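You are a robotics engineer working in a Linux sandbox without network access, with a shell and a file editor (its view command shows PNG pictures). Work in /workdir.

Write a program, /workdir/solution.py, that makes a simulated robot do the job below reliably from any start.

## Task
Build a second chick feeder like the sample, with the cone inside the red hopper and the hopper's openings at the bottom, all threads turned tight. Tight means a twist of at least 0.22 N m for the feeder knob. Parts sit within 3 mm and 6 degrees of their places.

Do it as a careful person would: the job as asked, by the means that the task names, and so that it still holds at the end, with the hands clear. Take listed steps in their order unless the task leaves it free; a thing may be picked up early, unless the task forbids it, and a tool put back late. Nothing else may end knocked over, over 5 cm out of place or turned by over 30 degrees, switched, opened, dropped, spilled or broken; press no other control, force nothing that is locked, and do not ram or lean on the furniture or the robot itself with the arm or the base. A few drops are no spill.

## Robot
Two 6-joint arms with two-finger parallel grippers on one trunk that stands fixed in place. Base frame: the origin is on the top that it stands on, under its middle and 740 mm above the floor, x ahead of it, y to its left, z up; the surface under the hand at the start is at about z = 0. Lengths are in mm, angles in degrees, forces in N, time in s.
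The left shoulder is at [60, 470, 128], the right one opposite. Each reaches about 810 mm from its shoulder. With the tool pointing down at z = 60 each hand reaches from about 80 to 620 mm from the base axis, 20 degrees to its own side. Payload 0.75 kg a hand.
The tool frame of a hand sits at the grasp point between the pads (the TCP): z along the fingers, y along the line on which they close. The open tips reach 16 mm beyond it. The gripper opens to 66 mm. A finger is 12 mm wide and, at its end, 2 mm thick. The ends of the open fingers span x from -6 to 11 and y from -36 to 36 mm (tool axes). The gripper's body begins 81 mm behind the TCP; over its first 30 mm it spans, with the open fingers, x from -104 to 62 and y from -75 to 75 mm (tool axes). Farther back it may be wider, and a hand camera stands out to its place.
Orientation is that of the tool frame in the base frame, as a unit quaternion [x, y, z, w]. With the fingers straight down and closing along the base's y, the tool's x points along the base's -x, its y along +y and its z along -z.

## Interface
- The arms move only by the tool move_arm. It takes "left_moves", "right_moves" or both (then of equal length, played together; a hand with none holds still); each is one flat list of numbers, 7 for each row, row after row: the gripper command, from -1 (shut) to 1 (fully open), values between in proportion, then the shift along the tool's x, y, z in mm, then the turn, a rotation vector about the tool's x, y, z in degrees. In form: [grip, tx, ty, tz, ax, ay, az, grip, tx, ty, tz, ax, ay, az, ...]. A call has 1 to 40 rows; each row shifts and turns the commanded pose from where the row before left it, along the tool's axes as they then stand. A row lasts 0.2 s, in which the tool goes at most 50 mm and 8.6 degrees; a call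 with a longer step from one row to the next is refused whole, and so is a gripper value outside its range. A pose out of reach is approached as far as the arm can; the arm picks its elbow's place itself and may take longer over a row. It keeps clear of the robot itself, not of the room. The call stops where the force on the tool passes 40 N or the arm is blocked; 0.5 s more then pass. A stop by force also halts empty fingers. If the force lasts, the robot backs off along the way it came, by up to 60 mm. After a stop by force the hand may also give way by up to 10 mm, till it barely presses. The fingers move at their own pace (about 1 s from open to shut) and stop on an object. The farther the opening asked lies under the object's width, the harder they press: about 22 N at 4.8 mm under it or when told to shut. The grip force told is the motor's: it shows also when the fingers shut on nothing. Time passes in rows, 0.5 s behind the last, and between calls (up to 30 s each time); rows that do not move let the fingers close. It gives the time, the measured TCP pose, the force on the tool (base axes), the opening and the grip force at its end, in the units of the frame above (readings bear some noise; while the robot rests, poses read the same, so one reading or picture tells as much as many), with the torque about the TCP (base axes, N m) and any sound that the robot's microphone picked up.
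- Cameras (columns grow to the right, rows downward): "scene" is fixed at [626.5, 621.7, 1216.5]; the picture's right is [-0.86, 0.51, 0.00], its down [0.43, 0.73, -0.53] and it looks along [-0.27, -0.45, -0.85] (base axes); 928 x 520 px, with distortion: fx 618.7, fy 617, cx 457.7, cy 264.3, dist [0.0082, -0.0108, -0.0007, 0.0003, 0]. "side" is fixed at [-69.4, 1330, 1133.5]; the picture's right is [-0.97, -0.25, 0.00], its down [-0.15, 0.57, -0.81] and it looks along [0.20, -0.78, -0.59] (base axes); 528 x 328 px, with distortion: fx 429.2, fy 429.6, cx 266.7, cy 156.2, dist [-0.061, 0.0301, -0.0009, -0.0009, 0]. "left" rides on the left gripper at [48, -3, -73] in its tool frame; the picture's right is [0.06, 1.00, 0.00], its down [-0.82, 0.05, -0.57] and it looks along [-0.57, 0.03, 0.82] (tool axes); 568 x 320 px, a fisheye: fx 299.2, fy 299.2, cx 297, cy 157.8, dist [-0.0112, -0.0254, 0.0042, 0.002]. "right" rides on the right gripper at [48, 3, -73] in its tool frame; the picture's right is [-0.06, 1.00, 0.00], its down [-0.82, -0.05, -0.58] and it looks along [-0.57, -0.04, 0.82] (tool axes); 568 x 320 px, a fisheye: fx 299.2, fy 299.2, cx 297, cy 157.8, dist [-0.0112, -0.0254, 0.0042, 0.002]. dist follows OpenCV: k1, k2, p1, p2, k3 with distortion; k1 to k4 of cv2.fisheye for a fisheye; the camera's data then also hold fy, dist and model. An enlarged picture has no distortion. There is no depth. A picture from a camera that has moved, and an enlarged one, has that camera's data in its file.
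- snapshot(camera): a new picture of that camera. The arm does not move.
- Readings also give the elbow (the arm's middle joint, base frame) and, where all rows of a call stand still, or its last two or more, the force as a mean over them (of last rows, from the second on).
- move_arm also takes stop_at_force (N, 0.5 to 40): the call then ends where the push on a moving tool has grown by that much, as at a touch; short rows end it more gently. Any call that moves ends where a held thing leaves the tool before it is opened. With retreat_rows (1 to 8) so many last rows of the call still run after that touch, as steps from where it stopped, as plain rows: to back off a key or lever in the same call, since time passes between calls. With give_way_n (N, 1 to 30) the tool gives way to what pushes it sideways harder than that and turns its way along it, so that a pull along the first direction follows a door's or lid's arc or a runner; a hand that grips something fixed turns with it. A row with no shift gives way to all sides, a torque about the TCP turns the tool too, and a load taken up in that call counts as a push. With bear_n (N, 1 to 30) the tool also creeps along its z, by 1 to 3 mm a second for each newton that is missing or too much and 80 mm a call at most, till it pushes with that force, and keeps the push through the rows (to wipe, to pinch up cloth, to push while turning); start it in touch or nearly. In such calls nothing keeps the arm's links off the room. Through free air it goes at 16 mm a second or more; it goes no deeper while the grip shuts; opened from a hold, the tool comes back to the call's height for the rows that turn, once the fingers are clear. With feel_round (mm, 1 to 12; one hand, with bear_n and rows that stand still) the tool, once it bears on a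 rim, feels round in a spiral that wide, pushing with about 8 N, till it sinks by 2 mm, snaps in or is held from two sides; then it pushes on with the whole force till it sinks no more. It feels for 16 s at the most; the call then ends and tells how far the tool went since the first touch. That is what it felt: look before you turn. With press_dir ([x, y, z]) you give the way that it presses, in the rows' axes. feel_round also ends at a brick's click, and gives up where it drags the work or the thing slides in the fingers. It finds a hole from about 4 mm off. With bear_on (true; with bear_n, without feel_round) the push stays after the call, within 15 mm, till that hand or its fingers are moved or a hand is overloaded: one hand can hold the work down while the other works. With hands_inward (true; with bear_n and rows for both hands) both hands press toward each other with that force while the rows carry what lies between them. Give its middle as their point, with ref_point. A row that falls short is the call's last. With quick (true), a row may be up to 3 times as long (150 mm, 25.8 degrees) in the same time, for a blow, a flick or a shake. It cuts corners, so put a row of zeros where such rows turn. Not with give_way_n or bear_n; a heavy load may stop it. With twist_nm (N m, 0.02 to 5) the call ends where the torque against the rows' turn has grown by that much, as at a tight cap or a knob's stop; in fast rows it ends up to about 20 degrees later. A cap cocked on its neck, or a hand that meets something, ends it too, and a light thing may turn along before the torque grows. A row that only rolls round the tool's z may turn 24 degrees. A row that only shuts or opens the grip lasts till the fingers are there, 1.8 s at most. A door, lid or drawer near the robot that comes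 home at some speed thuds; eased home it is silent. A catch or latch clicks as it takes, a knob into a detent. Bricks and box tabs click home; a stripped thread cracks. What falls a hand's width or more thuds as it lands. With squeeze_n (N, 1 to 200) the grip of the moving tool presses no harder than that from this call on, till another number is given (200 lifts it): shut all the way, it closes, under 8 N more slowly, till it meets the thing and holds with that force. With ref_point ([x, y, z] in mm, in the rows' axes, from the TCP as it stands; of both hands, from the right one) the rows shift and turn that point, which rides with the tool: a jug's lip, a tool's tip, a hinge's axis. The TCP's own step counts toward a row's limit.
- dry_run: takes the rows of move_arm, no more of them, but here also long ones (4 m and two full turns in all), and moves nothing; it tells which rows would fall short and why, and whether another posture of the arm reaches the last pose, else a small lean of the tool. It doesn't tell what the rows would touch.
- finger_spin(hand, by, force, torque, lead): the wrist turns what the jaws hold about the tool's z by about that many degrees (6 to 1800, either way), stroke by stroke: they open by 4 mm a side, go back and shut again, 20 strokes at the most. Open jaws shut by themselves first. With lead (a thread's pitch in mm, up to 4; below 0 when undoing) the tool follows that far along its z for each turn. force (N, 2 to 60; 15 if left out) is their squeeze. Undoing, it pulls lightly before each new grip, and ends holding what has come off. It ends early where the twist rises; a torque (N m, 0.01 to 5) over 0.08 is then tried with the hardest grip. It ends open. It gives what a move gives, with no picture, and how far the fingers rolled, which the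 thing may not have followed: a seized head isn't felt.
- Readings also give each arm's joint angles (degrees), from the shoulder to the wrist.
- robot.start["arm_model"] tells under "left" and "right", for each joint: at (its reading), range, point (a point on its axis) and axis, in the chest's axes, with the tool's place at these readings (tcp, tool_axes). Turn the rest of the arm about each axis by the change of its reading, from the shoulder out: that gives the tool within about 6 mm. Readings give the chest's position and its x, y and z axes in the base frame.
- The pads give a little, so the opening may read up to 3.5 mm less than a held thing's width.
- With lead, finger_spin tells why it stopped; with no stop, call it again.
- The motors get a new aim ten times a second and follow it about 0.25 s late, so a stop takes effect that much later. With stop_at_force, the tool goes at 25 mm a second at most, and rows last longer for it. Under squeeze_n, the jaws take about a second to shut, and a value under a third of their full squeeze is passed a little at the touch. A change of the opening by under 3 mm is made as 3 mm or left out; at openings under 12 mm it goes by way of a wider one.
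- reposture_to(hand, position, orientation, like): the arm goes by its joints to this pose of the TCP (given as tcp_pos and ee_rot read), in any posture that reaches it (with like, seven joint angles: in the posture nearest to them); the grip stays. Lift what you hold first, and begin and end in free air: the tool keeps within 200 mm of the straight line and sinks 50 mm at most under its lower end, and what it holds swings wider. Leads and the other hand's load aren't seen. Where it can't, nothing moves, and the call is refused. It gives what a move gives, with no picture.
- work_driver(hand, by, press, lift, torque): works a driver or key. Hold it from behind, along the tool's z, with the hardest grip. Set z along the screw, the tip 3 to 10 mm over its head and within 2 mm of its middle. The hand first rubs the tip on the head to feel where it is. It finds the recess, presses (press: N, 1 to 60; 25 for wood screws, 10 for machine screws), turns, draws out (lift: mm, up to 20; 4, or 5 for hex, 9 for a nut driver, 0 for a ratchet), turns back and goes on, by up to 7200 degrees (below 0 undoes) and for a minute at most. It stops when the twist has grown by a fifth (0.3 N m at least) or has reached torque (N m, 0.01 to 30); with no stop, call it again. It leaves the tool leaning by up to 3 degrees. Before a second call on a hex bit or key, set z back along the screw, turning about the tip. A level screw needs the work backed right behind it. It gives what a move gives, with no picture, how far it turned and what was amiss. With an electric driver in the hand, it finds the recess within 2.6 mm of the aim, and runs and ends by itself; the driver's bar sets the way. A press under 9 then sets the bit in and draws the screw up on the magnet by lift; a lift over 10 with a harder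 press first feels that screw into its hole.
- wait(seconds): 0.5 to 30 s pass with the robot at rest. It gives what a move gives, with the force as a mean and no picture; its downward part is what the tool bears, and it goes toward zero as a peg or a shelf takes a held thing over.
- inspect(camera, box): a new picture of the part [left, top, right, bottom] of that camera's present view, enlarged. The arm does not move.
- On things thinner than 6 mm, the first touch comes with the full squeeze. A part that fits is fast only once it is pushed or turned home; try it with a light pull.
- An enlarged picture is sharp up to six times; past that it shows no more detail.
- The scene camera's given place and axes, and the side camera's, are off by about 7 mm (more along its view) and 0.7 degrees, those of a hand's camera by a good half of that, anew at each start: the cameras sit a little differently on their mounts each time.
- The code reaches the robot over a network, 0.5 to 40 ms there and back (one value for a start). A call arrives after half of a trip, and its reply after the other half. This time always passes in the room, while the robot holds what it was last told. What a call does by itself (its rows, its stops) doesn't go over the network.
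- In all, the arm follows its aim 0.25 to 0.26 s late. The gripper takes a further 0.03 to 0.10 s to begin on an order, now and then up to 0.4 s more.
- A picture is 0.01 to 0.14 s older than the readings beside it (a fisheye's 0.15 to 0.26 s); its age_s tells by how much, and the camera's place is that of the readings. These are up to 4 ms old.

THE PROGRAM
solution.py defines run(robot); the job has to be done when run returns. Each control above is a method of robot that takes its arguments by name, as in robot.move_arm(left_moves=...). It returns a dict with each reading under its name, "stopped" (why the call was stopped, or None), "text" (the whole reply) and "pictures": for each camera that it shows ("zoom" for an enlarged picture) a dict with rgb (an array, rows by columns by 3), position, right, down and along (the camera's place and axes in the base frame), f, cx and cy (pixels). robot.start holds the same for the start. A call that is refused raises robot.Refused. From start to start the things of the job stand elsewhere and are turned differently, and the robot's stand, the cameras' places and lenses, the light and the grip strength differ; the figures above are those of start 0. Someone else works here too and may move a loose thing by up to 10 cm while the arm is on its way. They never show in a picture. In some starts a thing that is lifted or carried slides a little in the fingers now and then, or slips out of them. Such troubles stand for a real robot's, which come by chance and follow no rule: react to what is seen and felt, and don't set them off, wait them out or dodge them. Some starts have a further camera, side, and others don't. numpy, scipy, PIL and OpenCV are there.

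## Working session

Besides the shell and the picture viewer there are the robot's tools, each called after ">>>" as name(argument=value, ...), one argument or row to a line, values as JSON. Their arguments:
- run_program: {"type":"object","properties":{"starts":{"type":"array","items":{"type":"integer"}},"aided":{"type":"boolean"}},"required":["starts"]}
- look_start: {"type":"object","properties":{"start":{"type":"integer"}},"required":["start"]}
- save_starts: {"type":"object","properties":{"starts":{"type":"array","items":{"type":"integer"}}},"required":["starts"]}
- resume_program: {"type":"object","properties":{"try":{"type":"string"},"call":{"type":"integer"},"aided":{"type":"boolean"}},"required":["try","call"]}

Start 0 reads:
clock: 0.0
left_tcp_pos: [349.6, 41.9, 216.3]
left_ee_rot: [0.003, 1.0, 0.008, -0.005]
left_ft_force: [0.4, 0.1, 0.3]
left_moment: [-0.01, 0.01, 0.0]
left_grip_width: 66.0
left_finger_force: 0.0
left_joint angles: [55.9, 39.1, 0.0, 32.9, 0.0, 109.1, 55.6]
left_elbow: [192.2, 275.1, 323.0]
right_tcp_pos: [301.1, -184.7, 290.8]
right_ee_rot: [-0.003, 1.0, -0.004, -0.004]
right_ft_force: [0.2, 0.1, -0.7]
right_moment: [-0.02, 0.0, 0.01]
right_grip_width: 66.0
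right_finger_force: 0.0
right_joint angles: [49.8, 4.7, 0.0, 72.2, 0.0, 103.9, 49.5]
right_elbow: [114.1, -406.0, 422.1]
chest position: [0.0, 0.1, 128.1]
chest axes: [[1.0, -0.0002, 0.0], [0.0002, 1.0, 0.0], [0.0, 0.0, 1.0]]
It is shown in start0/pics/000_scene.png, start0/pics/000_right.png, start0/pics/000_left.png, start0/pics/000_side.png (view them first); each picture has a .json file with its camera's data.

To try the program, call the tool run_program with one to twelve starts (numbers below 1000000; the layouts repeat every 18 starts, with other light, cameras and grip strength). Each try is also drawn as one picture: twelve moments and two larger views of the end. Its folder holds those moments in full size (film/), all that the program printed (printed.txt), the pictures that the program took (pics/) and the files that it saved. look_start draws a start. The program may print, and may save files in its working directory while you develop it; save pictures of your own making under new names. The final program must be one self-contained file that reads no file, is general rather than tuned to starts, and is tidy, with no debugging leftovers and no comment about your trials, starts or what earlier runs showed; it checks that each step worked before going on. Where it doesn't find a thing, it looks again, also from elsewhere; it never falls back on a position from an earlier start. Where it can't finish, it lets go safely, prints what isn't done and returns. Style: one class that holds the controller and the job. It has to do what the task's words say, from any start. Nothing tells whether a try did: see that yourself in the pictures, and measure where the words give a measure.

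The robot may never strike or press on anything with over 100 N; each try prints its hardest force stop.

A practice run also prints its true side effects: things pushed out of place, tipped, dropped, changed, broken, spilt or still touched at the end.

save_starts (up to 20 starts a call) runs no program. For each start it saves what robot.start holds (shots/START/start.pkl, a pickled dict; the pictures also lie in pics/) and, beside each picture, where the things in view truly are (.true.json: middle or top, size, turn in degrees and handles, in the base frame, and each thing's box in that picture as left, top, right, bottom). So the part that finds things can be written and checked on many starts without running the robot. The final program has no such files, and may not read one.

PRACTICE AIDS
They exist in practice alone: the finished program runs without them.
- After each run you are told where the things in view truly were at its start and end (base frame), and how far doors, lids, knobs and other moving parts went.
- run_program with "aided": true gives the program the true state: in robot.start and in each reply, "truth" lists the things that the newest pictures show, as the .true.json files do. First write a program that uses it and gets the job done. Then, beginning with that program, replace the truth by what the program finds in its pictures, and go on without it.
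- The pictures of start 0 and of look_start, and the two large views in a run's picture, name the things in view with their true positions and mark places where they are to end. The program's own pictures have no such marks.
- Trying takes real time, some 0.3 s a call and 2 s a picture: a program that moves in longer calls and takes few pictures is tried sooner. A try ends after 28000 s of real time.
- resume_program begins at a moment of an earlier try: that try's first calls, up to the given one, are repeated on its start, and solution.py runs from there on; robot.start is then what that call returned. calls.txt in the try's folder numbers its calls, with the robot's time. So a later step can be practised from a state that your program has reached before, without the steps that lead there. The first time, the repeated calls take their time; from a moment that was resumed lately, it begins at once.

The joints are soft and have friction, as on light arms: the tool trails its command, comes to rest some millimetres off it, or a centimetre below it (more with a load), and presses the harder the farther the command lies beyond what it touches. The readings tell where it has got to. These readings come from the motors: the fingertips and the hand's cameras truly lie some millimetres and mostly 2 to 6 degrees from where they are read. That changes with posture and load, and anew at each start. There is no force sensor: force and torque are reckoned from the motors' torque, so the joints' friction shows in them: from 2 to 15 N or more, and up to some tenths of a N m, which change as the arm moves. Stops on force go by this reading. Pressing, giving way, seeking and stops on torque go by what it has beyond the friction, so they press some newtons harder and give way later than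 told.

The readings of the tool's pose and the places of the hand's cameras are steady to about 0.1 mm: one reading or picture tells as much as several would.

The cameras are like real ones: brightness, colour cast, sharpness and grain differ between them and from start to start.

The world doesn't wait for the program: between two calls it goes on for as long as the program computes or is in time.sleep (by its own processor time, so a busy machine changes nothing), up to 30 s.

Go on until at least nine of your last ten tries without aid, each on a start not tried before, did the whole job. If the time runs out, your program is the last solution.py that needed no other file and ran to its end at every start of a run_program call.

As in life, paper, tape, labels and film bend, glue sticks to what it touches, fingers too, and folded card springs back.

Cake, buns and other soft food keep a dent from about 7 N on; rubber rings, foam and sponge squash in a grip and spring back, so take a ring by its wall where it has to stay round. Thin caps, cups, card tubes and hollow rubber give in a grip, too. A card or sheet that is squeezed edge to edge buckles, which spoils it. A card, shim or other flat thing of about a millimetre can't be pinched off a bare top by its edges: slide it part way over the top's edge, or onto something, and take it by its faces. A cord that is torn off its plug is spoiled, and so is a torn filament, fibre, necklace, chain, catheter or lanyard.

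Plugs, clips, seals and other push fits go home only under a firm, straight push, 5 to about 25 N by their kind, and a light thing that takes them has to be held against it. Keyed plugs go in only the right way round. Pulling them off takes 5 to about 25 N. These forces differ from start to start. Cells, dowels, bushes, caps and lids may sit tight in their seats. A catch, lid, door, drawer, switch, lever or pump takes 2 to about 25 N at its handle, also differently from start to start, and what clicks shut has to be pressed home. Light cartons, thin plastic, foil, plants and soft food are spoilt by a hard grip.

```bash
cd /workdir; ls -laR . | head -50; cat start0/pics/*.json; nproc; python3 -c "import cv2, numpy, scipy; print(cv2.__version__, numpy.__version__, scipy.__version__)"
```

```text
.:
total 16
drwxr-xr-x  4 agent agent 4096 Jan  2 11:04 .
drwxr-xr-x 22 root  root  4096 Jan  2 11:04 ..
drwxr-xr-x  2 agent agent 4096 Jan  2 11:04 pics
drwxr-xr-x  3 agent agent 4096 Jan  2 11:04 start0

./pics:
total 8
drwxr-xr-x 2 agent agent 4096 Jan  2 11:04 .
drwxr-xr-x 4 agent agent 4096 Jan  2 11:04 ..

./start0:
total 12
drwxr-xr-x 3 agent agent 4096 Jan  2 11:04 .
drwxr-xr-x 4 agent agent 4096 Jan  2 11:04 ..
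drwxr-xr-x 2 agent agent 4096 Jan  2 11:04 pics

./start0/pics:
total 1540
drwxr-xr-x 2 agent agent   4096 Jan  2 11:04 .
drwxr-xr-x 3 agent agent   4096 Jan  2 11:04 ..
-rw-r--r-- 1 agent agent    266 Jan  1  1970 000_left.json
-rw-r--r-- 1 agent agent 279191 Jan  1  1970 000_left.png
-rw-r--r-- 1 agent agent    274 Jan  1  1970 000_right.json
-rw-r--r-- 1 agent agent 273602 Jan  1  1970 000_right.png
-rw-r--r-- 1 agent agent    275 Jan  1  1970 000_scene.json
-rw-r--r-- 1 agent agent 730637 Jan  1  1970 000_scene.png
-rw-r--r-- 1 agent agent    276 Jan  1  1970 000_side.json
-rw-r--r-- 1 agent agent 258264 Jan  1  1970 000_side.png
{"position": [303.4, 37.5, 289.0], "right": [-0.0531, 0.9985, 0.017], "down": [0.8235, 0.0342, 0.5663], "along": [0.5649, 0.044, -0.824], "f": 299.2, "cx": 297.0, "cy": 157.8, "fy": 299.2, "dist": [-0.0112, -0.0254, 0.0042, 0.002], "model": "fisheye", "age_s": 0.26}{"position": [253.6, -182.5, 364.6], "right": [0.0565, 0.9983, -0.0091], "down": [0.8218, -0.0413, 0.5682], "along": [0.5669, -0.0396, -0.8228], "f": 299.2, "cx": 297.0, "cy": 157.8, "fy": 299.2, "dist": [-0.0112, -0.0254, 0.0042, 0.002], "model": "fisheye", "age_s": 0.163}{"position": [626.5, 621.7, 1216.5], "right": [-0.8601, 0.5101, 0.0], "down": [0.4333, 0.7306, -0.5277], "along": [-0.2692, -0.4539, -0.8494], "f": 618.7, "cx": 457.7, "cy": 264.3, "fy": 617.0, "dist": [0.0082, -0.0108, -0.0007, 0.0003, 0], "model": "radial", "age_s": 0.034}{"position": [-69.4, 1330.0, 1133.5], "right": [-0.968, -0.2509, 0.0], "down": [-0.1477, 0.5701, -0.8082], "along": [0.2028, -0.7824, -0.5889], "f": 429.2, "cx": 266.7, "cy": 156.2, "fy": 429.6, "dist": [-0.061, 0.0301, -0.0009, -0.0009, 0], "model": "radial", "age_s": 0.021}2
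4.12.0 2.3.5 1.16.1
```

View /workdir/start0/pics/000_scene.png

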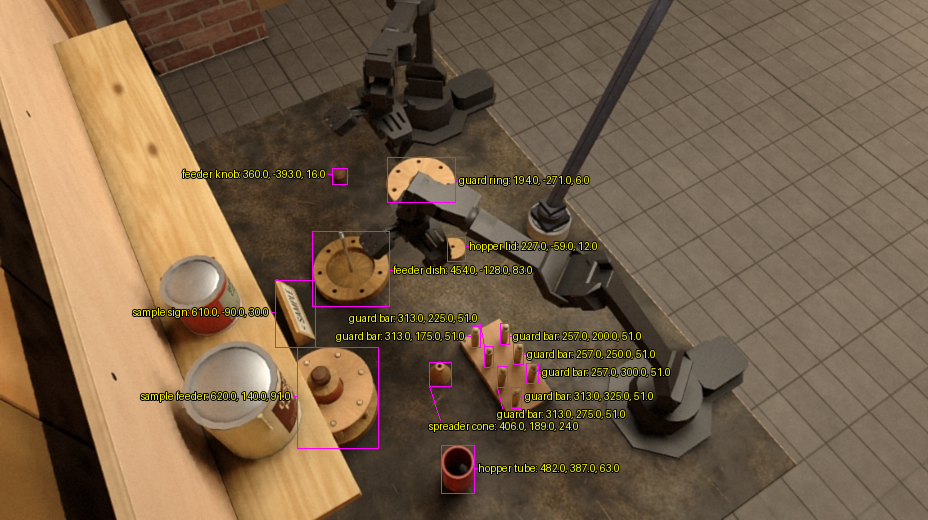

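View /workdir/start0/pics/000_right.png

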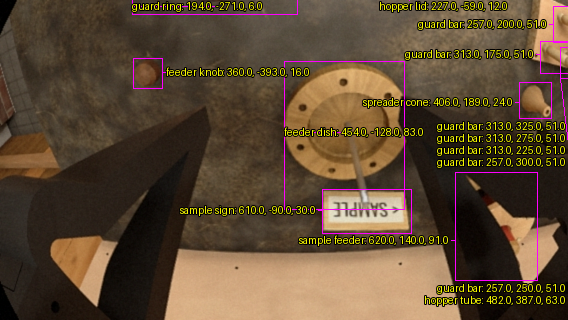

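View /workdir/start0/pics/000_left.png

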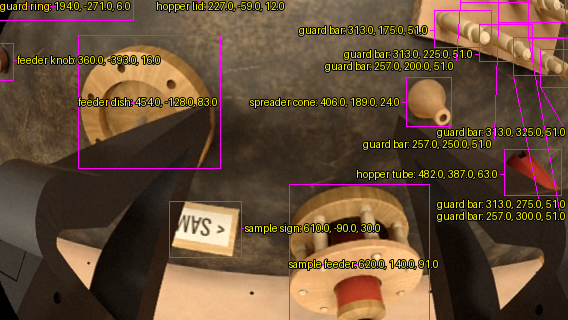

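View /workdir/start0/pics/000_side.png

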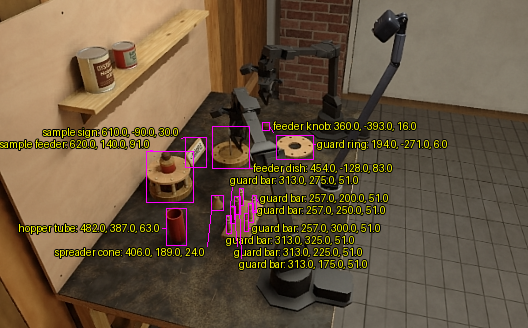

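>>> save_starts(
  starts=[0,1,2,3,4,5,6,7,8,9,10,11,12,13,14,15,16,17],
)

```text
shots/0: start.pkl, pics/000_scene.true.json, pics/000_right.true.json, pics/000_left.true.json, pics/000_side.true.json
shots/1: start.pkl, pics/000_scene.true.json, pics/000_right.true.json, pics/000_left.true.json, pics/000_side.true.json
shots/2: start.pkl, pics/000_scene.true.json, pics/000_right.true.json, pics/000_left.true.json, pics/000_side.true.json
shots/3: start.pkl, pics/000_scene.true.json, pics/000_right.true.json, pics/000_left.true.json, pics/000_side.true.json
shots/4: start.pkl, pics/000_scene.true.json, pics/000_right.true.json, pics/000_left.true.json, pics/000_side.true.json
shots/5: start.pkl, pics/000_scene.true.json, pics/000_right.true.json, pics/000_left.true.json, pics/000_side.true.json
shots/6: start.pkl, pics/000_scene.true.json, pics/000_right.true.json, pics/000_left.true.json, pics/000_side.true.json
shots/7: start.pkl, pics/000_scene.true.json, pics/000_right.true.json, pics/000_left.true.json, pics/000_side.true.json
shots/8: start.pkl, pics/000_scene.true.json, pics/000_right.true.json, pics/000_left.true.json, pics/000_side.true.json
shots/9: start.pkl, pics/000_scene.true.json, pics/000_right.true.json, pics/000_left.true.json, pics/000_side.true.json
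shots/10: start.pkl, pics/000_scene.true.json, pics/000_right.true.json, pics/000_left.true.json, pics/000_side.true.json
shots/11: start.pkl, pics/000_scene.true.json, pics/000_right.true.json, pics/000_left.true.json, pics/000_side.true.json
shots/12: start.pkl, pics/000_scene.true.json, pics/000_right.true.json, pics/000_left.true.json, pics/000_side.true.json
shots/13: start.pkl, pics/000_scene.true.json, pics/000_right.true.json, pics/000_left.true.json, pics/000_side.true.json
shots/14: start.pkl, pics/000_scene.true.json, pics/000_right.true.json, pics/000_left.true.json, pics/000_side.true.json
shots/15: start.pkl, pics/000_scene.true.json, pics/000_right.true.json, pics/000_left.true.json, pics/000_side.true.json
shots/16: start.pkl, pics/000_scene.true.json, pics/000_right.true.json, pics/000_left.true.json, pics/000_side.true.json
shots/17: start.pkl, pics/000_scene.true.json, pics/000_right.true.json, pics/000_left.true.json, pics/000_side.true.json
```

>>> look_start(
  start=1,
)

```text
clock: 0.0
left_tcp_pos: [318.4, 271.0, 246.0]
left_ee_rot: [0.001, 1.0, 0.005, -0.005]
left_ft_force: [-0.3, 0.1, -0.7]
left_moment: [0.02, -0.01, 0.01]
left_grip_width: 66.0
left_finger_force: 0.1
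left_joint angles: [37.6, -5.7, 0.0, 93.2, -0.1, 93.4, 37.4]
left_elbow: [83.0, 451.9, 432.1]
right_tcp_pos: [288.0, -13.9, 216.2]
right_ee_rot: [-0.002, 1.0, -0.008, -0.004]
right_ft_force: [-0.1, 0.2, 0.2]
right_moment: [-0.03, -0.02, 0.03]
right_grip_width: 66.0
right_finger_force: 0.0
right_joint angles: [63.4, 36.1, 0.0, 38.4, 0.1, 106.6, 63.2]
right_elbow: [160.8, -269.1, 336.1]
chest position: [0.2, -0.1, 128.0]
chest axes: [[1.0, -0.0002, 0.0], [0.0002, 1.0, 0.0], [0.0, 0.0, 1.0]]
pictures: runs/002_start1/pics/000_scene.png, runs/002_start1/pics/000_right.png, runs/002_start1/pics/000_left.png, runs/002_start1/pics/000_side.png
```

```bash
cd /workdir; cat shots/0/pics/000_scene.true.json; echo; ls -R shots/0 runs; python3 -c "
import pickle
d=pickle.load(open('shots/0/start.pkl','rb'))
for k,v in d.items():
    if k=='pictures':
        for c,p in v.items(): print(c,{a:(b.shape if a=='rgb' else b) for a,b in p.items()})
    else: print(k,':',v)
"
```

```text
{"time_s": 0.0, "things": [{"name": "feeder dish", "centre": [454.0, -128.0, 83.0], "size": [170.0, 170.0, 165.0], "yaw": 85.0, "tilt": 0, "foot_top_z": [0.0, 165.0], "box": [312, 231, 389, 306]}, {"name": "guard bar", "centre": [313.0, 325.0, 51.0], "size": [16.0, 16.0, 94.0], "yaw": -90.0, "tilt": 0, "foot_top_z": [4.0, 98.0], "box": [511, 387, 521, 408]}, {"name": "guard bar", "centre": [313.0, 275.0, 51.0], "size": [16.0, 16.0, 94.0], "yaw": -90.0, "tilt": 0, "foot_top_z": [4.0, 98.0], "box": [497, 366, 507, 387]}, {"name": "guard bar", "centre": [313.0, 225.0, 51.0], "size": [16.0, 16.0, 94.0], "yaw": -90.0, "tilt": 0, "foot_top_z": [4.0, 98.0], "box": [484, 346, 493, 367]}, {"name": "guard bar", "centre": [313.0, 175.0, 51.0], "size": [16.0, 16.0, 94.0], "yaw": -90.0, "tilt": 0, "foot_top_z": [4.0,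 98.0], "box": [471, 326, 480, 347]}, {"name": "guard bar", "centre": [257.0, 300.0, 51.0], "size": [16.0, 16.0, 94.0], "yaw": -90.0, "tilt": 0, "foot_top_z": [4.0, 98.0], "box": [526, 363, 538, 383]}, {"name": "guard bar", "centre": [257.0, 250.0, 51.0], "size": [16.0, 16.0, 94.0], "yaw": -90.0, "tilt": 0, "foot_top_z": [4.0, 98.0], "box": [513, 343, 523, 364]}, {"name": "guard bar", "centre": [257.0, 200.0, 51.0], "size": [16.0, 16.0, 94.0], "yaw": -90.0, "tilt": 0, "foot_top_z": [4.0, 98.0], "box": [500, 323, 509, 344]}, {"name": "spreader cone", "centre": [406.0, 189.0, 24.0], "size": [46.0, 46.0, 48.0], "yaw": -44.0, "tilt": 0, "foot_top_z": [0.0, 48.0], "box": [429, 362, 451, 386]}, {"name": "guard ring", "centre": [194.0, -271.0, 6.0], "size": [170.0, 170.0, 12.0], "yaw": 143.0, "tilt": 0, "foot_top_z": [0.0, 12.0], "box": [387, 157, 455, 202]}, {"name": "hopper tube", "centre": [482.0, 387.0, 63.0], "size": [56.0, 56.0, 125.0], "yaw": -151.0, "tilt": 0, "foot_top_z": [0.0, 125.0], "box": [441, 445, 474, 493]}, {"name": "hopper lid", "centre": [227.0, -59.0, 12.0], "size": [58.0, 58.0, 23.0], "yaw": -122.0, "tilt": 0, "foot_top_z": [0.0, 23.0], "box": [447, 237, 465, 261]}, {"name": "feeder knob", "centre": [360.0, -393.0, 16.0], "size": [34.0, 34.0, 31.0], "yaw": -58.0, "tilt": 0, "foot_top_z": [0.0, 31.0], "box": [332, 168, 347, 184]}, {"name": "sample feeder", "centre": [620.0, 140.0, 91.0], "size": [170.0, 170.0, 182.0], "yaw": -80.0, "tilt": 0, "foot_top_z": [0.0, 182.0], "box": [297, 347, 378, 448]}, {"name": "sample sign", "centre": [610.0, -90.0, 30.0], "size": [140.0, 40.0, 60.0], "yaw": -94.0, "tilt": 0, "foot_top_z": [0.0, 60.0], "box": [275, 280, 315, 347]}]}
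runs:
002_start1

runs/002_start1:
pics

runs/002_start1/pics:
000_left.json
000_left.png
000_right.json
000_right.png
000_scene.json
000_scene.png
000_side.json
000_side.png

shots/0:
pics
start.pkl

shots/0/pics:
000_left.json
000_left.png
000_left.true.json
000_right.json
000_right.png
000_right.true.json
000_scene.json
000_scene.png
000_scene.true.json
000_side.json
000_side.png
000_side.true.json
stopped : None
text : clock: 0.0
left_tcp_pos: [349.6, 41.9, 216.3]
left_ee_rot: [0.003, 1.0, 0.008, -0.005]
left_ft_force: [0.4, 0.1, 0.3]
left_moment: [-0.01, 0.01, 0.0]
left_grip_width: 66.0
left_finger_force: 0.0
left_joint angles: [55.9, 39.1, 0.0, 32.9, 0.0, 109.1, 55.6]
left_elbow: [192.2, 275.1, 323.0]
right_tcp_pos: [301.1, -184.7, 290.8]
right_ee_rot: [-0.003, 1.0, -0.004, -0.004]
right_ft_force: [0.2, 0.1, -0.7]
right_moment: [-0.02, 0.0, 0.01]
right_grip_width: 66.0
right_finger_force: 0.0
right_joint angles: [49.8, 4.7, 0.0, 72.2, 0.0, 103.9, 49.5]
right_elbow: [114.1, -406.0, 422.1]
chest position: [0.0, 0.1, 128.1]
chest axes: [[1.0, -0.0002, 0.0], [0.0002, 1.0, 0.0], [0.0, 0.0, 1.0]]
clock : 0.0
left_tcp_pos : [349.6, 41.9, 216.3]
left_ee_rot : [0.003, 1.0, 0.008, -0.005]
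left_ft_force : [0.4, 0.1, 0.3]
left_moment : [-0.01, 0.01, 0.0]
left_grip_width : 66.0
left_finger_force : 0.0
left_joint angles : [55.9, 39.1, 0.0, 32.9, 0.0, 109.1, 55.6]
left_elbow : [192.2, 275.1, 323.0]
right_tcp_pos : [301.1, -184.7, 290.8]
right_ee_rot : [-0.003, 1.0, -0.004, -0.004]
right_ft_force : [0.2, 0.1, -0.7]
right_moment : [-0.02, 0.0, 0.01]
right_grip_width : 66.0
right_finger_force : 0.0
right_joint angles : [49.8, 4.7, 0.0, 72.2, 0.0, 103.9, 49.5]
right_elbow : [114.1, -406.0, 422.1]
chest position : [0.0, 0.1, 128.1]
chest axes : [[1.0, -0.0002, 0.0], [0.0002, 1.0, 0.0], [0.0, 0.0, 1.0]]
scene {'position': array([ 626.5,  621.7, 1216.5]), 'right': array([-0.8601,  0.5101,  0.    ]), 'down': array([ 0.4333,  0.7306, -0.5277]), 'along': array([-0.2692, -0.4539, -0.8494]), 'f': 618.7, 'cx': 457.7, 'cy': 264.3, 'fy': 617.0, 'dist': array([ 0.0082, -0.0108, -0.0007,  0.0003,  0.    ]), 'model': 'radial', 'age_s': 0.034, 'rgb': (520, 928, 3)}
right {'position': array([ 253.6, -182.5,  364.6]), 'right': array([ 0.0565,  0.9983, -0.0091]), 'down': array([ 0.8218, -0.0413,  0.5682]), 'along': array([ 0.5669, -0.0396, -0.8228]), 'f': 299.2, 'cx': 297.0, 'cy': 157.8, 'fy': 299.2, 'dist': array([-0.0112, -0.0254,  0.0042,  0.002 ]), 'model': 'fisheye', 'age_s': 0.163, 'rgb': (320, 568, 3)}
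left {'position': array([303.4,  37.5, 289. ]), 'right': array([-0.0531,  0.9985,  0.017 ]), 'down': array([0.8235, 0.0342, 0.5663]), 'along': array([ 0.5649,  0.044 , -0.824 ]), 'f': 299.2, 'cx': 297.0, 'cy': 157.8, 'fy': 299.2, 'dist': array([-0.0112, -0.0254,  0.0042,  0.002 ]), 'model': 'fisheye', 'age_s': 0.26, 'rgb': (320, 568, 3)}
side {'position': array([ -69.4, 1330. , 1133.5]), 'right': array([-0.968 , -0.2509,  0.    ]), 'down': array([-0.1477,  0.5701, -0.8082]), 'along': array([ 0.2028, -0.7824, -0.5889]), 'f': 429.2, 'cx': 266.7, 'cy': 156.2, 'fy': 429.6, 'dist': array([-0.061 ,  0.0301, -0.0009, -0.0009,  0.    ]), 'model': 'radial', 'age_s': 0.021, 'rgb': (328, 528, 3)}
arm_model : {'left': {'at': [55.89, 39.1, 0.0, 32.89, 0.04, 109.12, 55.57], 'range': [[-175.0, 175.0], [-104.0, 70.0], [0.0, 0.0], [2.0, 178.0], [-175.0, 175.0], [-105.0, 126.0], [-175.0, 175.0]], 'point': [[60.0, 470.0, -48.0], [60.0, 470.0, 0.0], [60.0, 470.0, 0.0], [192.0, 275.1, 195.3], [298.7, 117.6, 257.1], [352.0, 38.9, 288.1], [350.8, 40.5, 183.3]], 'axis': [[0.0, 0.0, -1.0], [0.8279, 0.5608, 0.0], [0.0, 0.0, 0.0], [0.8279, 0.5608, 0.0], [-0.5333, 0.7874, -0.3092], [0.828, 0.5607, -0.0006], [0.0114, -0.0156, 0.9998]], 'slides': [False, False, False, False, False, False, False], 'tcp': [349.8, 42.0, 88.3], 'tool_axes': [[-0.9999, 0.0049, 0.0106], [0.0051, 0.9999, 0.0156], [-0.0106, 0.0156, -0.9998]]}, 'right': {'at': [49.79, 4.66, 0.0, 72.22, 0.03, 103.85, 49.48], 'range': [[-175.0, 175.0], [-104.0, 70.0], [0.0, 0.0], [2.0, 178.0], [-175.0, 175.0], [-105.0, 126.0], [-175.0, 175.0]], 'point': [[60.0, -470.0, -48.0], [60.0, -470.0, 0.0], [60.0, -470.0, 0.0], [114.1, -406.1, 294.2], [239.8, -257.3, 339.6], [302.7, -182.9, 362.3], [301.8, -183.9, 257.6]], 'axis': [[0.0, 0.0, 1.0], [-0.7637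, 0.6456, 0.0], [0.0, 0.0, 0.0], [-0.7637, 0.6456, 0.0], [0.6287, 0.7438, 0.227], [-0.7638, 0.6455, 0.0006], [-0.0087, -0.0094, -0.9999]], 'slides': [False, False, False, False, False, False, False], 'tcp': [301.0, -184.8, 162.6], 'tool_axes': [[-1.0, -0.0048, 0.0079], [-0.0048, 0.9999, -0.0094], [-0.0079, -0.0094, -0.9999]]}}
```

View /workdir/runs/002_start1/pics/000_scene.png

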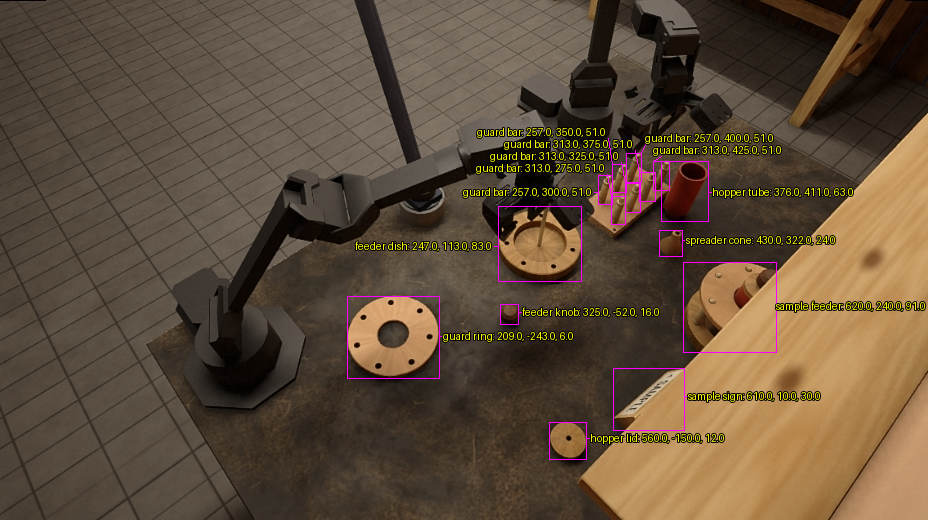

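```bash
cd /workdir; cat > summ.py <<'E'
import json,pickle,glob
import numpy as np
from PIL import Image
for s in range(18):
    d=pickle.load(open(f'shots/{s}/start.pkl','rb'))
    th={}
    for c in ['scene','side','left','right']:
        try: t=json.load(open(f'shots/{s}/pics/000_{c}.true.json'))
        except: continue
        for x in t['things']:
            th[(x['name'],tuple(x['centre']))]=x
    print('==',s,list(d['pictures']),'scene',d['pictures']['scene']['position'],d['pictures']['scene']['f'],'side',d['pictures']['side']['position'], 'L',d['left_tcp_pos'],'R',d['right_tcp_pos'], d['chest position'])
    bars=[x for x in th.values() if x['name']=='guard bar']
    print('  bars',len(bars),[x['centre'] for x in bars][:8],bars[0]['size'],bars[0]['yaw'])
    for x in th.values():
        if x['name']!='guard bar': print('  ',x['name'],x['centre'],x['size'],x['yaw'],x['tilt'],x['foot_top_z'])
E
python3 summ.py
```

```text
== 0 ['scene', 'right', 'left', 'side'] scene [ 626.5  621.7 1216.5] 618.7 side [ -69.4 1330.  1133.5] L [349.6, 41.9, 216.3] R [301.1, -184.7, 290.8] [0.0, 0.1, 128.1]
  bars 7 [[313.0, 325.0, 51.0], [313.0, 275.0, 51.0], [313.0, 225.0, 51.0], [313.0, 175.0, 51.0], [257.0, 300.0, 51.0], [257.0, 250.0, 51.0], [257.0, 200.0, 51.0]] [16.0, 16.0, 94.0] -90.0
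   feeder dish [454.0, -128.0, 83.0] [170.0, 170.0, 165.0] 85.0 0 [0.0, 165.0]
   spreader cone [406.0, 189.0, 24.0] [46.0, 46.0, 48.0] -44.0 0 [0.0, 48.0]
   guard ring [194.0, -271.0, 6.0] [170.0, 170.0, 12.0] 143.0 0 [0.0, 12.0]
   hopper tube [482.0, 387.0, 63.0] [56.0, 56.0, 125.0] -151.0 0 [0.0, 125.0]
   hopper lid [227.0, -59.0, 12.0] [58.0, 58.0, 23.0] -122.0 0 [0.0, 23.0]
   feeder knob [360.0, -393.0, 16.0] [34.0, 34.0, 31.0] -58.0 0 [0.0, 31.0]
   sample feeder [620.0, 140.0, 91.0] [170.0, 170.0, 182.0] -80.0 0 [0.0, 182.0]
   sample sign [610.0, -90.0, 30.0] [140.0, 40.0, 60.0] -94.0 0 [0.0, 60.0]
== 1 ['scene', 'right', 'left', 'side'] scene [ 657.6 -471.6  909.8] 538.0 side [-372.5  458.3  723.5] L [318.4, 271.0, 246.0] R [288.0, -13.9, 216.2] [0.2, -0.1, 128.0]
  bars 7 [[313.0, 425.0, 51.0], [313.0, 375.0, 51.0], [313.0, 325.0, 51.0], [313.0, 275.0, 51.0], [257.0, 400.0, 51.0], [257.0, 350.0, 51.0], [257.0, 300.0, 51.0]] [16.0, 16.0, 94.0] -90.0
   feeder dish [247.0, 113.0, 83.0] [170.0, 170.0, 165.0] -127.0 0 [0.0, 165.0]
   spreader cone [430.0, 322.0, 24.0] [46.0, 46.0, 48.0] -44.0 0 [0.0, 48.0]
   guard ring [209.0, -243.0, 6.0] [170.0, 170.0, 12.0] 146.0 0 [0.0, 12.0]
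   hopper tube [376.0, 411.0, 63.0] [56.0, 56.0, 125.0] 65.0 0 [0.0, 125.0]
   hopper lid [560.0, -150.0, 12.0] [58.0, 58.0, 23.0] -58.0 0 [0.0, 23.0]
   feeder knob [325.0, -52.0, 16.0] [34.0, 34.0, 31.0] -149.0 0 [0.0, 31.0]
   sample feeder [620.0, 240.0, 91.0] [170.0, 170.0, 182.0] -80.0 0 [0.0, 182.0]
   sample sign [610.0, 10.0, 30.0] [140.0, 40.0, 60.0] -94.0 0 [0.0, 60.0]
== 2 ['scene', 'right', 'left', 'side'] scene [-527.3  363.4 1083.2] 699.6 side [541.7 501.4 832.2] L [321.7, 143.9, 217.7] R [320.9, -146.2, 217.5] [-0.1, -0.1, 128.0]
  bars 7 [[313.0, 325.0, 51.0], [313.0, 275.0, 51.0], [313.0, 225.0, 51.0], [313.0, 175.0, 51.0], [257.0, 300.0, 51.0], [257.0, 250.0, 51.0], [257.0, 200.0, 51.0]] [16.0, 16.0, 94.0] -90.0
   feeder dish [315.0, 35.0, 83.0] [170.0, 170.0, 165.0] -158.0 0 [0.0, 165.0]
   spreader cone [437.0, 209.0, 24.0] [46.0, 46.0, 48.0] -30.0 0 [0.0, 48.0]
   guard ring [340.0, -353.0, 6.0] [170.0, 170.0, 12.0] -91.0 0 [0.0, 12.0]
   hopper tube [136.0, 163.0, 63.0] [56.0, 56.0, 125.0] -101.0 0 [0.0, 125.0]
   hopper lid [299.0, -159.0, 12.0] [58.0, 58.0, 23.0] 77.0 0 [0.0, 23.0]
   feeder knob [439.0, -139.0, 16.0] [34.0, 34.0, 31.0] 159.0 0 [0.0, 31.0]
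   sample feeder [620.0, 140.0, 91.0] [170.0, 170.0, 182.0] -80.0 0 [0.0, 182.0]
   sample sign [610.0, -90.0, 30.0] [140.0, 40.0, 60.0] -94.0 0 [0.0, 60.0]
== 3 ['scene', 'right', 'left', 'side'] scene [-231.4  513.1  703.9] 576.3 side [ -334.4 -1051.6  1368.6] L [345.6, 66.9, 216.9] R [338.1, -244.4, 218.7] [0.1, 0.2, 128.0]
  bars 7 [[263.0, 275.0, 51.0], [263.0, 225.0, 51.0], [263.0, 175.0, 51.0], [263.0, 125.0, 51.0], [207.0, 250.0, 51.0], [207.0, 200.0, 51.0], [207.0, 150.0, 51.0]] [16.0, 16.0, 94.0] -90.0
   feeder dish [277.0, -94.0, 83.0] [170.0, 170.0, 165.0] 60.0 0 [0.0, 165.0]
   spreader cone [422.0, 143.0, 24.0] [46.0, 46.0, 48.0] 139.0 0 [0.0, 48.0]
   guard ring [245.0, -361.0, 6.0] [170.0, 170.0, 12.0] 97.0 0 [0.0, 12.0]
   hopper tube [103.0, 304.0, 63.0] [56.0, 56.0, 125.0] -121.0 0 [0.0, 125.0]
   hopper lid [441.0, -265.0, 12.0] [58.0, 58.0, 23.0] 61.0 0 [0.0, 23.0]
   feeder knob [455.0, -153.0, 16.0] [34.0, 34.0, 31.0] -115.0 0 [0.0, 31.0]
   sample feeder [570.0, 90.0, 91.0] [170.0, 170.0, 182.0] -80.0 0 [0.0, 182.0]
   sample sign [560.0, -140.0, 30.0] [140.0, 40.0, 60.0] -94.0 0 [0.0, 60.0]
== 4 ['scene', 'right', 'left', 'side'] scene [-307.2  519.6  635.6] 699.6 side [ 219.7 1046.9  815.3] L [317.8, 153.3, 251.6] R [279.7, -69.6, 261.9] [-0.0, 0.0, 128.1]
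  bars 7 [[263.0, 325.0, 51.0], [263.0, 275.0, 51.0], [263.0, 225.0, 51.0], [263.0, 175.0, 51.0], [207.0, 300.0, 51.0], [207.0, 250.0, 51.0], [207.0, 200.0, 51.0]] [16.0, 16.0, 94.0] -90.0
   feeder dish [213.0, -11.0, 83.0] [170.0, 170.0, 165.0] -45.0 0 [0.0, 165.0]
   spreader cone [372.0, 177.0, 24.0] [46.0, 46.0, 48.0] 70.0 0 [0.0, 48.0]
   guard ring [254.0, -295.0, 6.0] [170.0, 170.0, 12.0] -90.0 0 [0.0, 12.0]
   hopper tube [421.0, 333.0, 63.0] [56.0, 56.0, 125.0] 12.0 0 [0.0, 125.0]
   hopper lid [456.0, -158.0, 12.0] [58.0, 58.0, 23.0] 166.0 0 [0.0, 23.0]
   feeder knob [409.0, 16.0, 16.0] [34.0, 34.0, 31.0] -31.0 0 [0.0, 31.0]
   sample feeder [570.0, 140.0, 91.0] [170.0, 170.0, 182.0] -80.0 0 [0.0, 182.0]
   sample sign [560.0, -90.0, 30.0] [140.0, 40.0, 60.0] -94.0 0 [0.0, 60.0]
== 5 ['scene', 'right', 'left', 'side'] scene [-306.4  276.7  761.1] 699.6 side [   2.9 -654.7 1147.4] L [333.2, 252.7, 276.9] R [338.4, -96.2, 217.2] [0.1, -0.0, 128.2]
  bars 7 [[313.0, 375.0, 51.0], [313.0, 325.0, 51.0], [313.0, 275.0, 51.0], [313.0, 225.0, 51.0], [257.0, 350.0, 51.0], [257.0, 300.0, 51.0], [257.0, 250.0, 51.0]] [16.0, 16.0, 94.0] -90.0
   feeder dish [297.0, 47.0, 83.0] [170.0, 170.0, 165.0] -32.0 0 [0.0, 165.0]
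   spreader cone [449.0, 214.0, 24.0] [46.0, 46.0, 48.0] -46.0 0 [0.0, 48.0]
   guard ring [330.0, -215.0, 6.0] [170.0, 170.0, 12.0] 112.0 0 [0.0, 12.0]
   hopper tube [401.0, 344.0, 63.0] [56.0, 56.0, 125.0] -109.0 0 [0.0, 125.0]
   hopper lid [510.0, 17.0, 12.0] [58.0, 58.0, 23.0] 36.0 0 [0.0, 23.0]
   feeder knob [521.0, -134.0, 16.0] [34.0, 34.0, 31.0] -129.0 0 [0.0, 31.0]
   sample sign [610.0, -40.0, 30.0] [140.0, 40.0, 60.0] -94.0 0 [0.0, 60.0]
   sample feeder [620.0, 190.0, 91.0] [170.0, 170.0, 182.0] -80.0 0 [0.0, 182.0]
== 6 ['scene', 'right', 'left', 'side'] scene [-440.4  280.4  748. ] 699.6 side [250.6 785.1 733.4] L [285.2, 209.5, 287.8] R [284.0, -47.5, 217.1] [-0.0, 0.1, 127.8]
  bars 7 [[313.0, 425.0, 51.0], [313.0, 375.0, 51.0], [313.0, 325.0, 51.0], [313.0, 275.0, 51.0], [257.0, 400.0, 51.0], [257.0, 350.0, 51.0], [257.0, 300.0, 51.0]] [16.0, 16.0, 94.0] -90.0
   feeder dish [227.0, 48.0, 83.0] [170.0, 170.0, 165.0] -88.0 0 [0.0, 165.0]
   spreader cone [418.0, 226.0, 24.0] [46.0, 46.0, 48.0] -173.0 0 [0.0, 48.0]
   guard ring [411.0, -294.0, 6.0] [170.0, 170.0, 12.0] 19.0 0 [0.0, 12.0]
   hopper tube [137.0, 331.0, 63.0] [56.0, 56.0, 125.0] 161.0 0 [0.0, 125.0]
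   hopper lid [415.0, 68.0, 12.0] [58.0, 58.0, 23.0] -77.0 0 [0.0, 23.0]
   feeder knob [523.0, 20.0, 16.0] [34.0, 34.0, 31.0] -76.0 0 [0.0, 31.0]
   sample sign [610.0, 10.0, 30.0] [140.0, 40.0, 60.0] -94.0 0 [0.0, 60.0]
   sample feeder [620.0, 240.0, 91.0] [170.0, 170.0, 182.0] -80.0 0 [0.0, 182.0]
== 7 ['scene', 'right', 'left', 'side'] scene [ 142.5 1124.7 1380.2] 699.6 side [468.1 608.9 835.6] L [305.7, 175.8, 274.7] R [349.2, -48.5, 216.4] [-0.0, -0.0, 127.9]
  bars 7 [[313.0, 375.0, 51.0], [313.0, 325.0, 51.0], [313.0, 275.0, 51.0], [313.0, 225.0, 51.0], [257.0, 350.0, 51.0], [257.0, 300.0, 51.0], [257.0, 250.0, 51.0]] [16.0, 16.0, 94.0] -90.0
   feeder dish [359.0, 39.0, 83.0] [170.0, 170.0, 165.0] -66.0 0 [0.0, 165.0]
   spreader cone [408.0, 203.0, 24.0] [46.0, 46.0, 48.0] 2.0 0 [0.0, 48.0]
   guard ring [294.0, -259.0, 6.0] [170.0, 170.0, 12.0] 142.0 0 [0.0, 12.0]
   hopper tube [407.0, 362.0, 63.0] [56.0, 56.0, 125.0] -98.0 0 [0.0, 125.0]
   hopper lid [594.0, -230.0, 12.0] [58.0, 58.0, 23.0] -130.0 0 [0.0, 23.0]
   feeder knob [528.0, 51.0, 16.0] [34.0, 34.0, 31.0] 100.0 0 [0.0, 31.0]
   sample sign [610.0, -40.0, 30.0] [140.0, 40.0, 60.0] -94.0 0 [0.0, 60.0]
   sample feeder [620.0, 190.0, 91.0] [170.0, 170.0, 182.0] -80.0 0 [0.0, 182.0]
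== 8 ['scene', 'right', 'left', 'side'] scene [-208.7  483.7  749.1] 643.7 side [-166.8 -815.4 1054.6] L [343.4, 74.5, 216.6] R [313.3, -162.0, 255.3] [-0.1, -0.3, 128.0]
  bars 7 [[263.0, 325.0, 51.0], [263.0, 275.0, 51.0], [263.0, 225.0, 51.0], [263.0, 175.0, 51.0], [207.0, 300.0, 51.0], [207.0, 250.0, 51.0], [207.0, 200.0, 51.0]] [16.0, 16.0, 94.0] -90.0
   feeder dish [244.0, -47.0, 83.0] [170.0, 170.0, 165.0] -97.0 0 [0.0, 165.0]
   spreader cone [377.0, 222.0, 24.0] [46.0, 46.0, 48.0] 83.0 0 [0.0, 48.0]
   guard ring [316.0, -312.0, 6.0] [170.0, 170.0, 12.0] -95.0 0 [0.0, 12.0]
   hopper tube [121.0, 173.0, 63.0] [56.0, 56.0, 125.0] 104.0 0 [0.0, 125.0]
   hopper lid [461.0, -39.0, 12.0] [58.0, 58.0, 23.0] -126.0 0 [0.0, 23.0]
   feeder knob [452.0, -259.0, 16.0] [34.0, 34.0, 31.0] 73.0 0 [0.0, 31.0]
   sample feeder [570.0, 140.0, 91.0] [170.0, 170.0, 182.0] -80.0 0 [0.0, 182.0]
   sample sign [560.0, -90.0, 30.0] [140.0, 40.0, 60.0] -94.0 0 [0.0, 60.0]
== 9 ['scene', 'right', 'left', 'side'] scene [-358.2  335.5  694.3] 699.6 side [567.1 680.7 694. ] L [304.3, 179.5, 262.9] R [349.4, -48.2, 215.9] [0.1, -0.2, 128.1]
  bars 7 [[313.0, 375.0, 51.0], [313.0, 325.0, 51.0], [313.0, 275.0, 51.0], [313.0, 225.0, 51.0], [257.0, 350.0, 51.0], [257.0, 300.0, 51.0], [257.0, 250.0, 51.0]] [16.0, 16.0, 94.0] -90.0
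   feeder dish [381.0, 58.0, 83.0] [170.0, 170.0, 165.0] -179.0 0 [0.0, 165.0]
   spreader cone [417.0, 208.0, 24.0] [46.0, 46.0, 48.0] 85.0 0 [0.0, 48.0]
   guard ring [259.0, -184.0, 6.0] [170.0, 170.0, 12.0] -7.0 0 [0.0, 12.0]
   hopper tube [406.0, 315.0, 63.0] [56.0, 56.0, 125.0] -87.0 0 [0.0, 125.0]
   hopper lid [228.0, 137.0, 12.0] [58.0, 58.0, 23.0] 25.0 0 [0.0, 23.0]
   feeder knob [504.0, -63.0, 16.0] [34.0, 34.0, 31.0] -93.0 0 [0.0, 31.0]
   sample sign [610.0, -40.0, 30.0] [140.0, 40.0, 60.0] -94.0 0 [0.0, 60.0]
   sample feeder [620.0, 190.0, 91.0] [170.0, 170.0, 182.0] -80.0 0 [0.0, 182.0]
== 10 ['scene', 'right', 'left', 'side'] scene [399.3 695.7 609. ] 638.0 side [ 526.3 1342.5  966.7] L [341.8, 83.2, 216.8] R [347.6, -230.7, 218.3] [0.1, -0.1, 128.1]
  bars 7 [[313.0, 275.0, 51.0], [313.0, 225.0, 51.0], [313.0, 175.0, 51.0], [313.0, 125.0, 51.0], [257.0, 250.0, 51.0], [257.0, 200.0, 51.0], [257.0, 150.0, 51.0]] [16.0, 16.0, 94.0] -90.0
   feeder dish [279.0, -79.0, 83.0] [170.0, 170.0, 165.0] 8.0 0 [0.0, 165.0]
   spreader cone [475.0, 105.0, 24.0] [46.0, 46.0, 48.0] 21.0 0 [0.0, 48.0]
   guard ring [240.0, -311.0, 6.0] [170.0, 170.0, 12.0] -141.0 0 [0.0, 12.0]
   hopper tube [441.0, 199.0, 63.0] [56.0, 56.0, 125.0] 117.0 0 [0.0, 125.0]
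   hopper lid [447.0, -383.0, 12.0] [58.0, 58.0, 23.0] 161.0 0 [0.0, 23.0]
   feeder knob [481.0, -138.0, 16.0] [34.0, 34.0, 31.0] -81.0 0 [0.0, 31.0]
   sample feeder [620.0, 90.0, 91.0] [170.0, 170.0, 182.0] -80.0 0 [0.0, 182.0]
   sample sign [610.0, -140.0, 30.0] [140.0, 40.0, 60.0] -94.0 0 [0.0, 60.0]
== 11 ['scene', 'right', 'left', 'side'] scene [-313.   505.4  635.4] 699.6 side [608.4 397.6 821.2] L [327.6, 130.4, 258.9] R [331.2, -121.3, 217.4] [-0.1, -0.2, 128.0]
  bars 7 [[313.0, 325.0, 51.0], [313.0, 275.0, 51.0], [313.0, 225.0, 51.0], [313.0, 175.0, 51.0], [257.0, 300.0, 51.0], [257.0, 250.0, 51.0], [257.0, 200.0, 51.0]] [16.0, 16.0, 94.0] -90.0
   feeder dish [276.0, 35.0, 83.0] [170.0, 170.0, 165.0] 8.0 0 [0.0, 165.0]
   spreader cone [435.0, 246.0, 24.0] [46.0, 46.0, 48.0] -178.0 0 [0.0, 48.0]
   guard ring [179.0, -248.0, 6.0] [170.0, 170.0, 12.0] 166.0 0 [0.0, 12.0]
   hopper tube [96.0, 228.0, 63.0] [56.0, 56.0, 125.0] 173.0 0 [0.0, 125.0]
   hopper lid [435.0, -22.0, 12.0] [58.0, 58.0, 23.0] -96.0 0 [0.0, 23.0]
   feeder knob [329.0, -313.0, 16.0] [34.0, 34.0, 31.0] 163.0 0 [0.0, 31.0]
   sample sign [610.0, -90.0, 30.0] [140.0, 40.0, 60.0] -94.0 0 [0.0, 60.0]
   sample feeder [620.0, 140.0, 91.0] [170.0, 170.0, 182.0] -80.0 0 [0.0, 182.0]
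== 12 ['scene', 'right', 'left', 'side'] scene [-354.   566.3  633.1] 699.6 side [ 663.1 -772.1 1145.6] L [397.3, 267.3, 217.8] R [340.6, -89.5, 216.4] [-0.0, 0.1, 127.9]
  bars 7 [[313.0, 325.0, 51.0], [313.0, 275.0, 51.0], [313.0, 225.0, 51.0], [313.0, 175.0, 51.0], [257.0, 300.0, 51.0], [257.0, 250.0, 51.0], [257.0, 200.0, 51.0]] [16.0, 16.0, 94.0] -90.0
   feeder dish [324.0, 13.0, 83.0] [170.0, 170.0, 165.0] 121.0 0 [0.0, 165.0]
   spreader cone [480.0, 320.0, 24.0] [46.0, 46.0, 48.0] 129.0 0 [0.0, 48.0]
   guard ring [228.0, -245.0, 6.0] [170.0, 170.0, 12.0] -99.0 0 [0.0, 12.0]
   hopper tube [219.0, 373.0, 63.0] [56.0, 56.0, 125.0] 88.0 0 [0.0, 125.0]
   hopper lid [522.0, -334.0, 12.0] [58.0, 58.0, 23.0] -121.0 0 [0.0, 23.0]
   feeder knob [504.0, -55.0, 16.0] [34.0, 34.0, 31.0] -9.0 0 [0.0, 31.0]
   sample feeder [620.0, 140.0, 91.0] [170.0, 170.0, 182.0] -80.0 0 [0.0, 182.0]
   sample sign [610.0, -90.0, 30.0] [140.0, 40.0, 60.0] -94.0 0 [0.0, 60.0]
== 13 ['scene', 'right', 'left', 'side'] scene [-147.6  663.1  927.1] 699.6 side [ 571.5  892.4 1163.7] L [394.8, 470.7, 202.5] R [323.6, -447.8, 307.6] [0.0, -0.0, 128.2]
  bars 7 [[263.0, 175.0, 51.0], [263.0, 125.0, 51.0], [263.0, 75.0, 51.0], [263.0, 25.0, 51.0], [207.0, 150.0, 51.0], [207.0, 100.0, 51.0], [207.0, 50.0, 51.0]] [16.0, 16.0, 94.0] -90.0
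   feeder dish [98.0, -186.0, 83.0] [170.0, 170.0, 165.0] -71.0 0 [0.0, 165.0]
   spreader cone [409.0, 41.0, 24.0] [46.0, 46.0, 48.0] 169.0 0 [0.0, 48.0]
   guard ring [341.0, -537.0, 6.0] [170.0, 170.0, 12.0] -19.0 0 [0.0, 12.0]
   hopper tube [347.0, 196.0, 63.0] [56.0, 56.0, 125.0] 133.0 0 [0.0, 125.0]
   hopper lid [287.0, -89.0, 12.0] [58.0, 58.0, 23.0] 100.0 0 [0.0, 23.0]
   feeder knob [341.0, -255.0, 16.0] [34.0, 34.0, 31.0] 102.0 0 [0.0, 31.0]
   sample sign [560.0, -240.0, 30.0] [140.0, 40.0, 60.0] -94.0 0 [0.0, 60.0]
== 14 ['scene', 'right', 'left', 'side'] scene [ 72.8 669.1 888.1] 561.6 side [ 224.  -737.8 1262.2] L [360.0, 290.3, 218.4] R [337.6, -101.0, 217.1] [-0.1, -0.0, 128.0]
  bars 7 [[313.0, 425.0, 51.0], [313.0, 375.0, 51.0], [313.0, 325.0, 51.0], [313.0, 275.0, 51.0], [257.0, 400.0, 51.0], [257.0, 350.0, 51.0], [257.0, 300.0, 51.0]] [16.0, 16.0, 94.0] -90.0
   feeder dish [217.0, 8.0, 83.0] [170.0, 170.0, 165.0] -17.0 0 [0.0, 165.0]
   spreader cone [427.0, 229.0, 24.0] [46.0, 46.0, 48.0] -145.0 0 [0.0, 48.0]
   guard ring [466.0, -274.0, 6.0] [170.0, 170.0, 12.0] 72.0 0 [0.0, 12.0]
   hopper tube [436.0, 404.0, 63.0] [56.0, 56.0, 125.0] 108.0 0 [0.0, 125.0]
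   hopper lid [227.0, -180.0, 12.0] [58.0, 58.0, 23.0] 116.0 0 [0.0, 23.0]
   feeder knob [456.0, -46.0, 16.0] [34.0, 34.0, 31.0] -166.0 0 [0.0, 31.0]
   sample feeder [620.0, 240.0, 91.0] [170.0, 170.0, 182.0] -80.0 0 [0.0, 182.0]
   sample sign [610.0, 10.0, 30.0] [140.0, 40.0, 60.0] -94.0 0 [0.0, 60.0]
== 15 ['scene', 'right', 'left', 'side'] scene [-701.1  488.8  917.8] 699.6 side [268.9 789.  714.5] L [293.3, 197.8, 283.3] R [343.3, -81.0, 217.0] [0.2, 0.3, 128.0]
  bars 7 [[313.0, 375.0, 51.0], [313.0, 325.0, 51.0], [313.0, 275.0, 51.0], [313.0, 225.0, 51.0], [257.0, 350.0, 51.0], [257.0, 300.0, 51.0], [257.0, 250.0, 51.0]] [16.0, 16.0, 94.0] -90.0
   feeder dish [345.0, 79.0, 83.0] [170.0, 170.0, 165.0] 9.0 0 [0.0, 165.0]
   spreader cone [411.0, 323.0, 24.0] [46.0, 46.0, 48.0] -146.0 0 [0.0, 48.0]
   guard ring [135.0, -195.0, 6.0] [170.0, 170.0, 12.0] 11.0 0 [0.0, 12.0]
   hopper tube [82.0, 84.0, 63.0] [56.0, 56.0, 125.0] -43.0 0 [0.0, 125.0]
   hopper lid [430.0, -134.0, 12.0] [58.0, 58.0, 23.0] -13.0 0 [0.0, 23.0]
   feeder knob [532.0, -144.0, 16.0] [34.0, 34.0, 31.0] -104.0 0 [0.0, 31.0]
   sample sign [610.0, -40.0, 30.0] [140.0, 40.0, 60.0] -94.0 0 [0.0, 60.0]
   sample feeder [620.0, 190.0, 91.0] [170.0, 170.0, 182.0] -80.0 0 [0.0, 182.0]
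== 16 ['scene', 'right', 'left', 'side'] scene [-287.8  432.8  720.7] 699.6 side [ 188.5  718.9 1165.9] L [359.6, 212.0, 218.0] R [341.2, -87.9, 217.1] [0.0, 0.1, 128.0]
  bars 7 [[313.0, 325.0, 51.0], [313.0, 275.0, 51.0], [313.0, 225.0, 51.0], [313.0, 175.0, 51.0], [257.0, 300.0, 51.0], [257.0, 250.0, 51.0], [257.0, 200.0, 51.0]] [16.0, 16.0, 94.0] -90.0
   feeder dish [169.0, -4.0, 83.0] [170.0, 170.0, 165.0] 92.0 0 [0.0, 165.0]
   spreader cone [429.0, 199.0, 24.0] [46.0, 46.0, 48.0] 152.0 0 [0.0, 48.0]
   guard ring [180.0, -264.0, 6.0] [170.0, 170.0, 12.0] -131.0 0 [0.0, 12.0]
   hopper tube [415.0, 300.0, 63.0] [56.0, 56.0, 125.0] 178.0 0 [0.0, 125.0]
   hopper lid [453.0, -250.0, 12.0] [58.0, 58.0, 23.0] -12.0 0 [0.0, 23.0]
   feeder knob [534.0, -71.0, 16.0] [34.0, 34.0, 31.0] 26.0 0 [0.0, 31.0]
   sample feeder [620.0, 140.0, 91.0] [170.0, 170.0, 182.0] -80.0 0 [0.0, 182.0]
   sample sign [610.0, -90.0, 30.0] [140.0, 40.0, 60.0] -94.0 0 [0.0, 60.0]
== 17 ['scene', 'right', 'left', 'side'] scene [-382.5  457.7  710.7] 699.6 side [603.8 493.5 869.4] L [361.1, 208.6, 217.8] R [339.4, -94.8, 216.8] [-0.0, -0.1, 128.0]
  bars 7 [[263.0, 375.0, 51.0], [263.0, 325.0, 51.0], [263.0, 275.0, 51.0], [263.0, 225.0, 51.0], [207.0, 350.0, 51.0], [207.0, 300.0, 51.0], [207.0, 250.0, 51.0]] [16.0, 16.0, 94.0] -90.0
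   feeder dish [298.0, -1.0, 83.0] [170.0, 170.0, 165.0] -178.0 0 [0.0, 165.0]
   spreader cone [384.0, 210.0, 24.0] [46.0, 46.0, 48.0] -145.0 0 [0.0, 48.0]
   guard ring [149.0, -273.0, 6.0] [170.0, 170.0, 12.0] 144.0 0 [0.0, 12.0]
   hopper tube [399.0, 348.0, 63.0] [56.0, 56.0, 125.0] 174.0 0 [0.0, 125.0]
   hopper lid [489.0, -231.0, 12.0] [58.0, 58.0, 23.0] 140.0 0 [0.0, 23.0]
   feeder knob [477.0, 11.0, 16.0] [34.0, 34.0, 31.0] -91.0 0 [0.0, 31.0]
   sample feeder [570.0, 190.0, 91.0] [170.0, 170.0, 182.0] -80.0 0 [0.0, 182.0]
   sample sign [560.0, -40.0, 30.0] [140.0, 40.0, 60.0] -94.0 0 [0.0, 60.0]
```

```bash
cd /workdir; mkdir -p v; python3 -c "
import pickle,numpy as np
from PIL import Image
for k in range(3):
    im=Image.new('RGB',(928*2,520*3))
    for i in range(6):
        d=pickle.load(open(f'shots/{k*6+i}/start.pkl','rb'))
        im.paste(Image.fromarray(d['pictures']['scene']['rgb']),((i%2)*928,(i//2)*520))
    im.save(f'v/scenes{k}.png')
"
```

```text
(no output)
```

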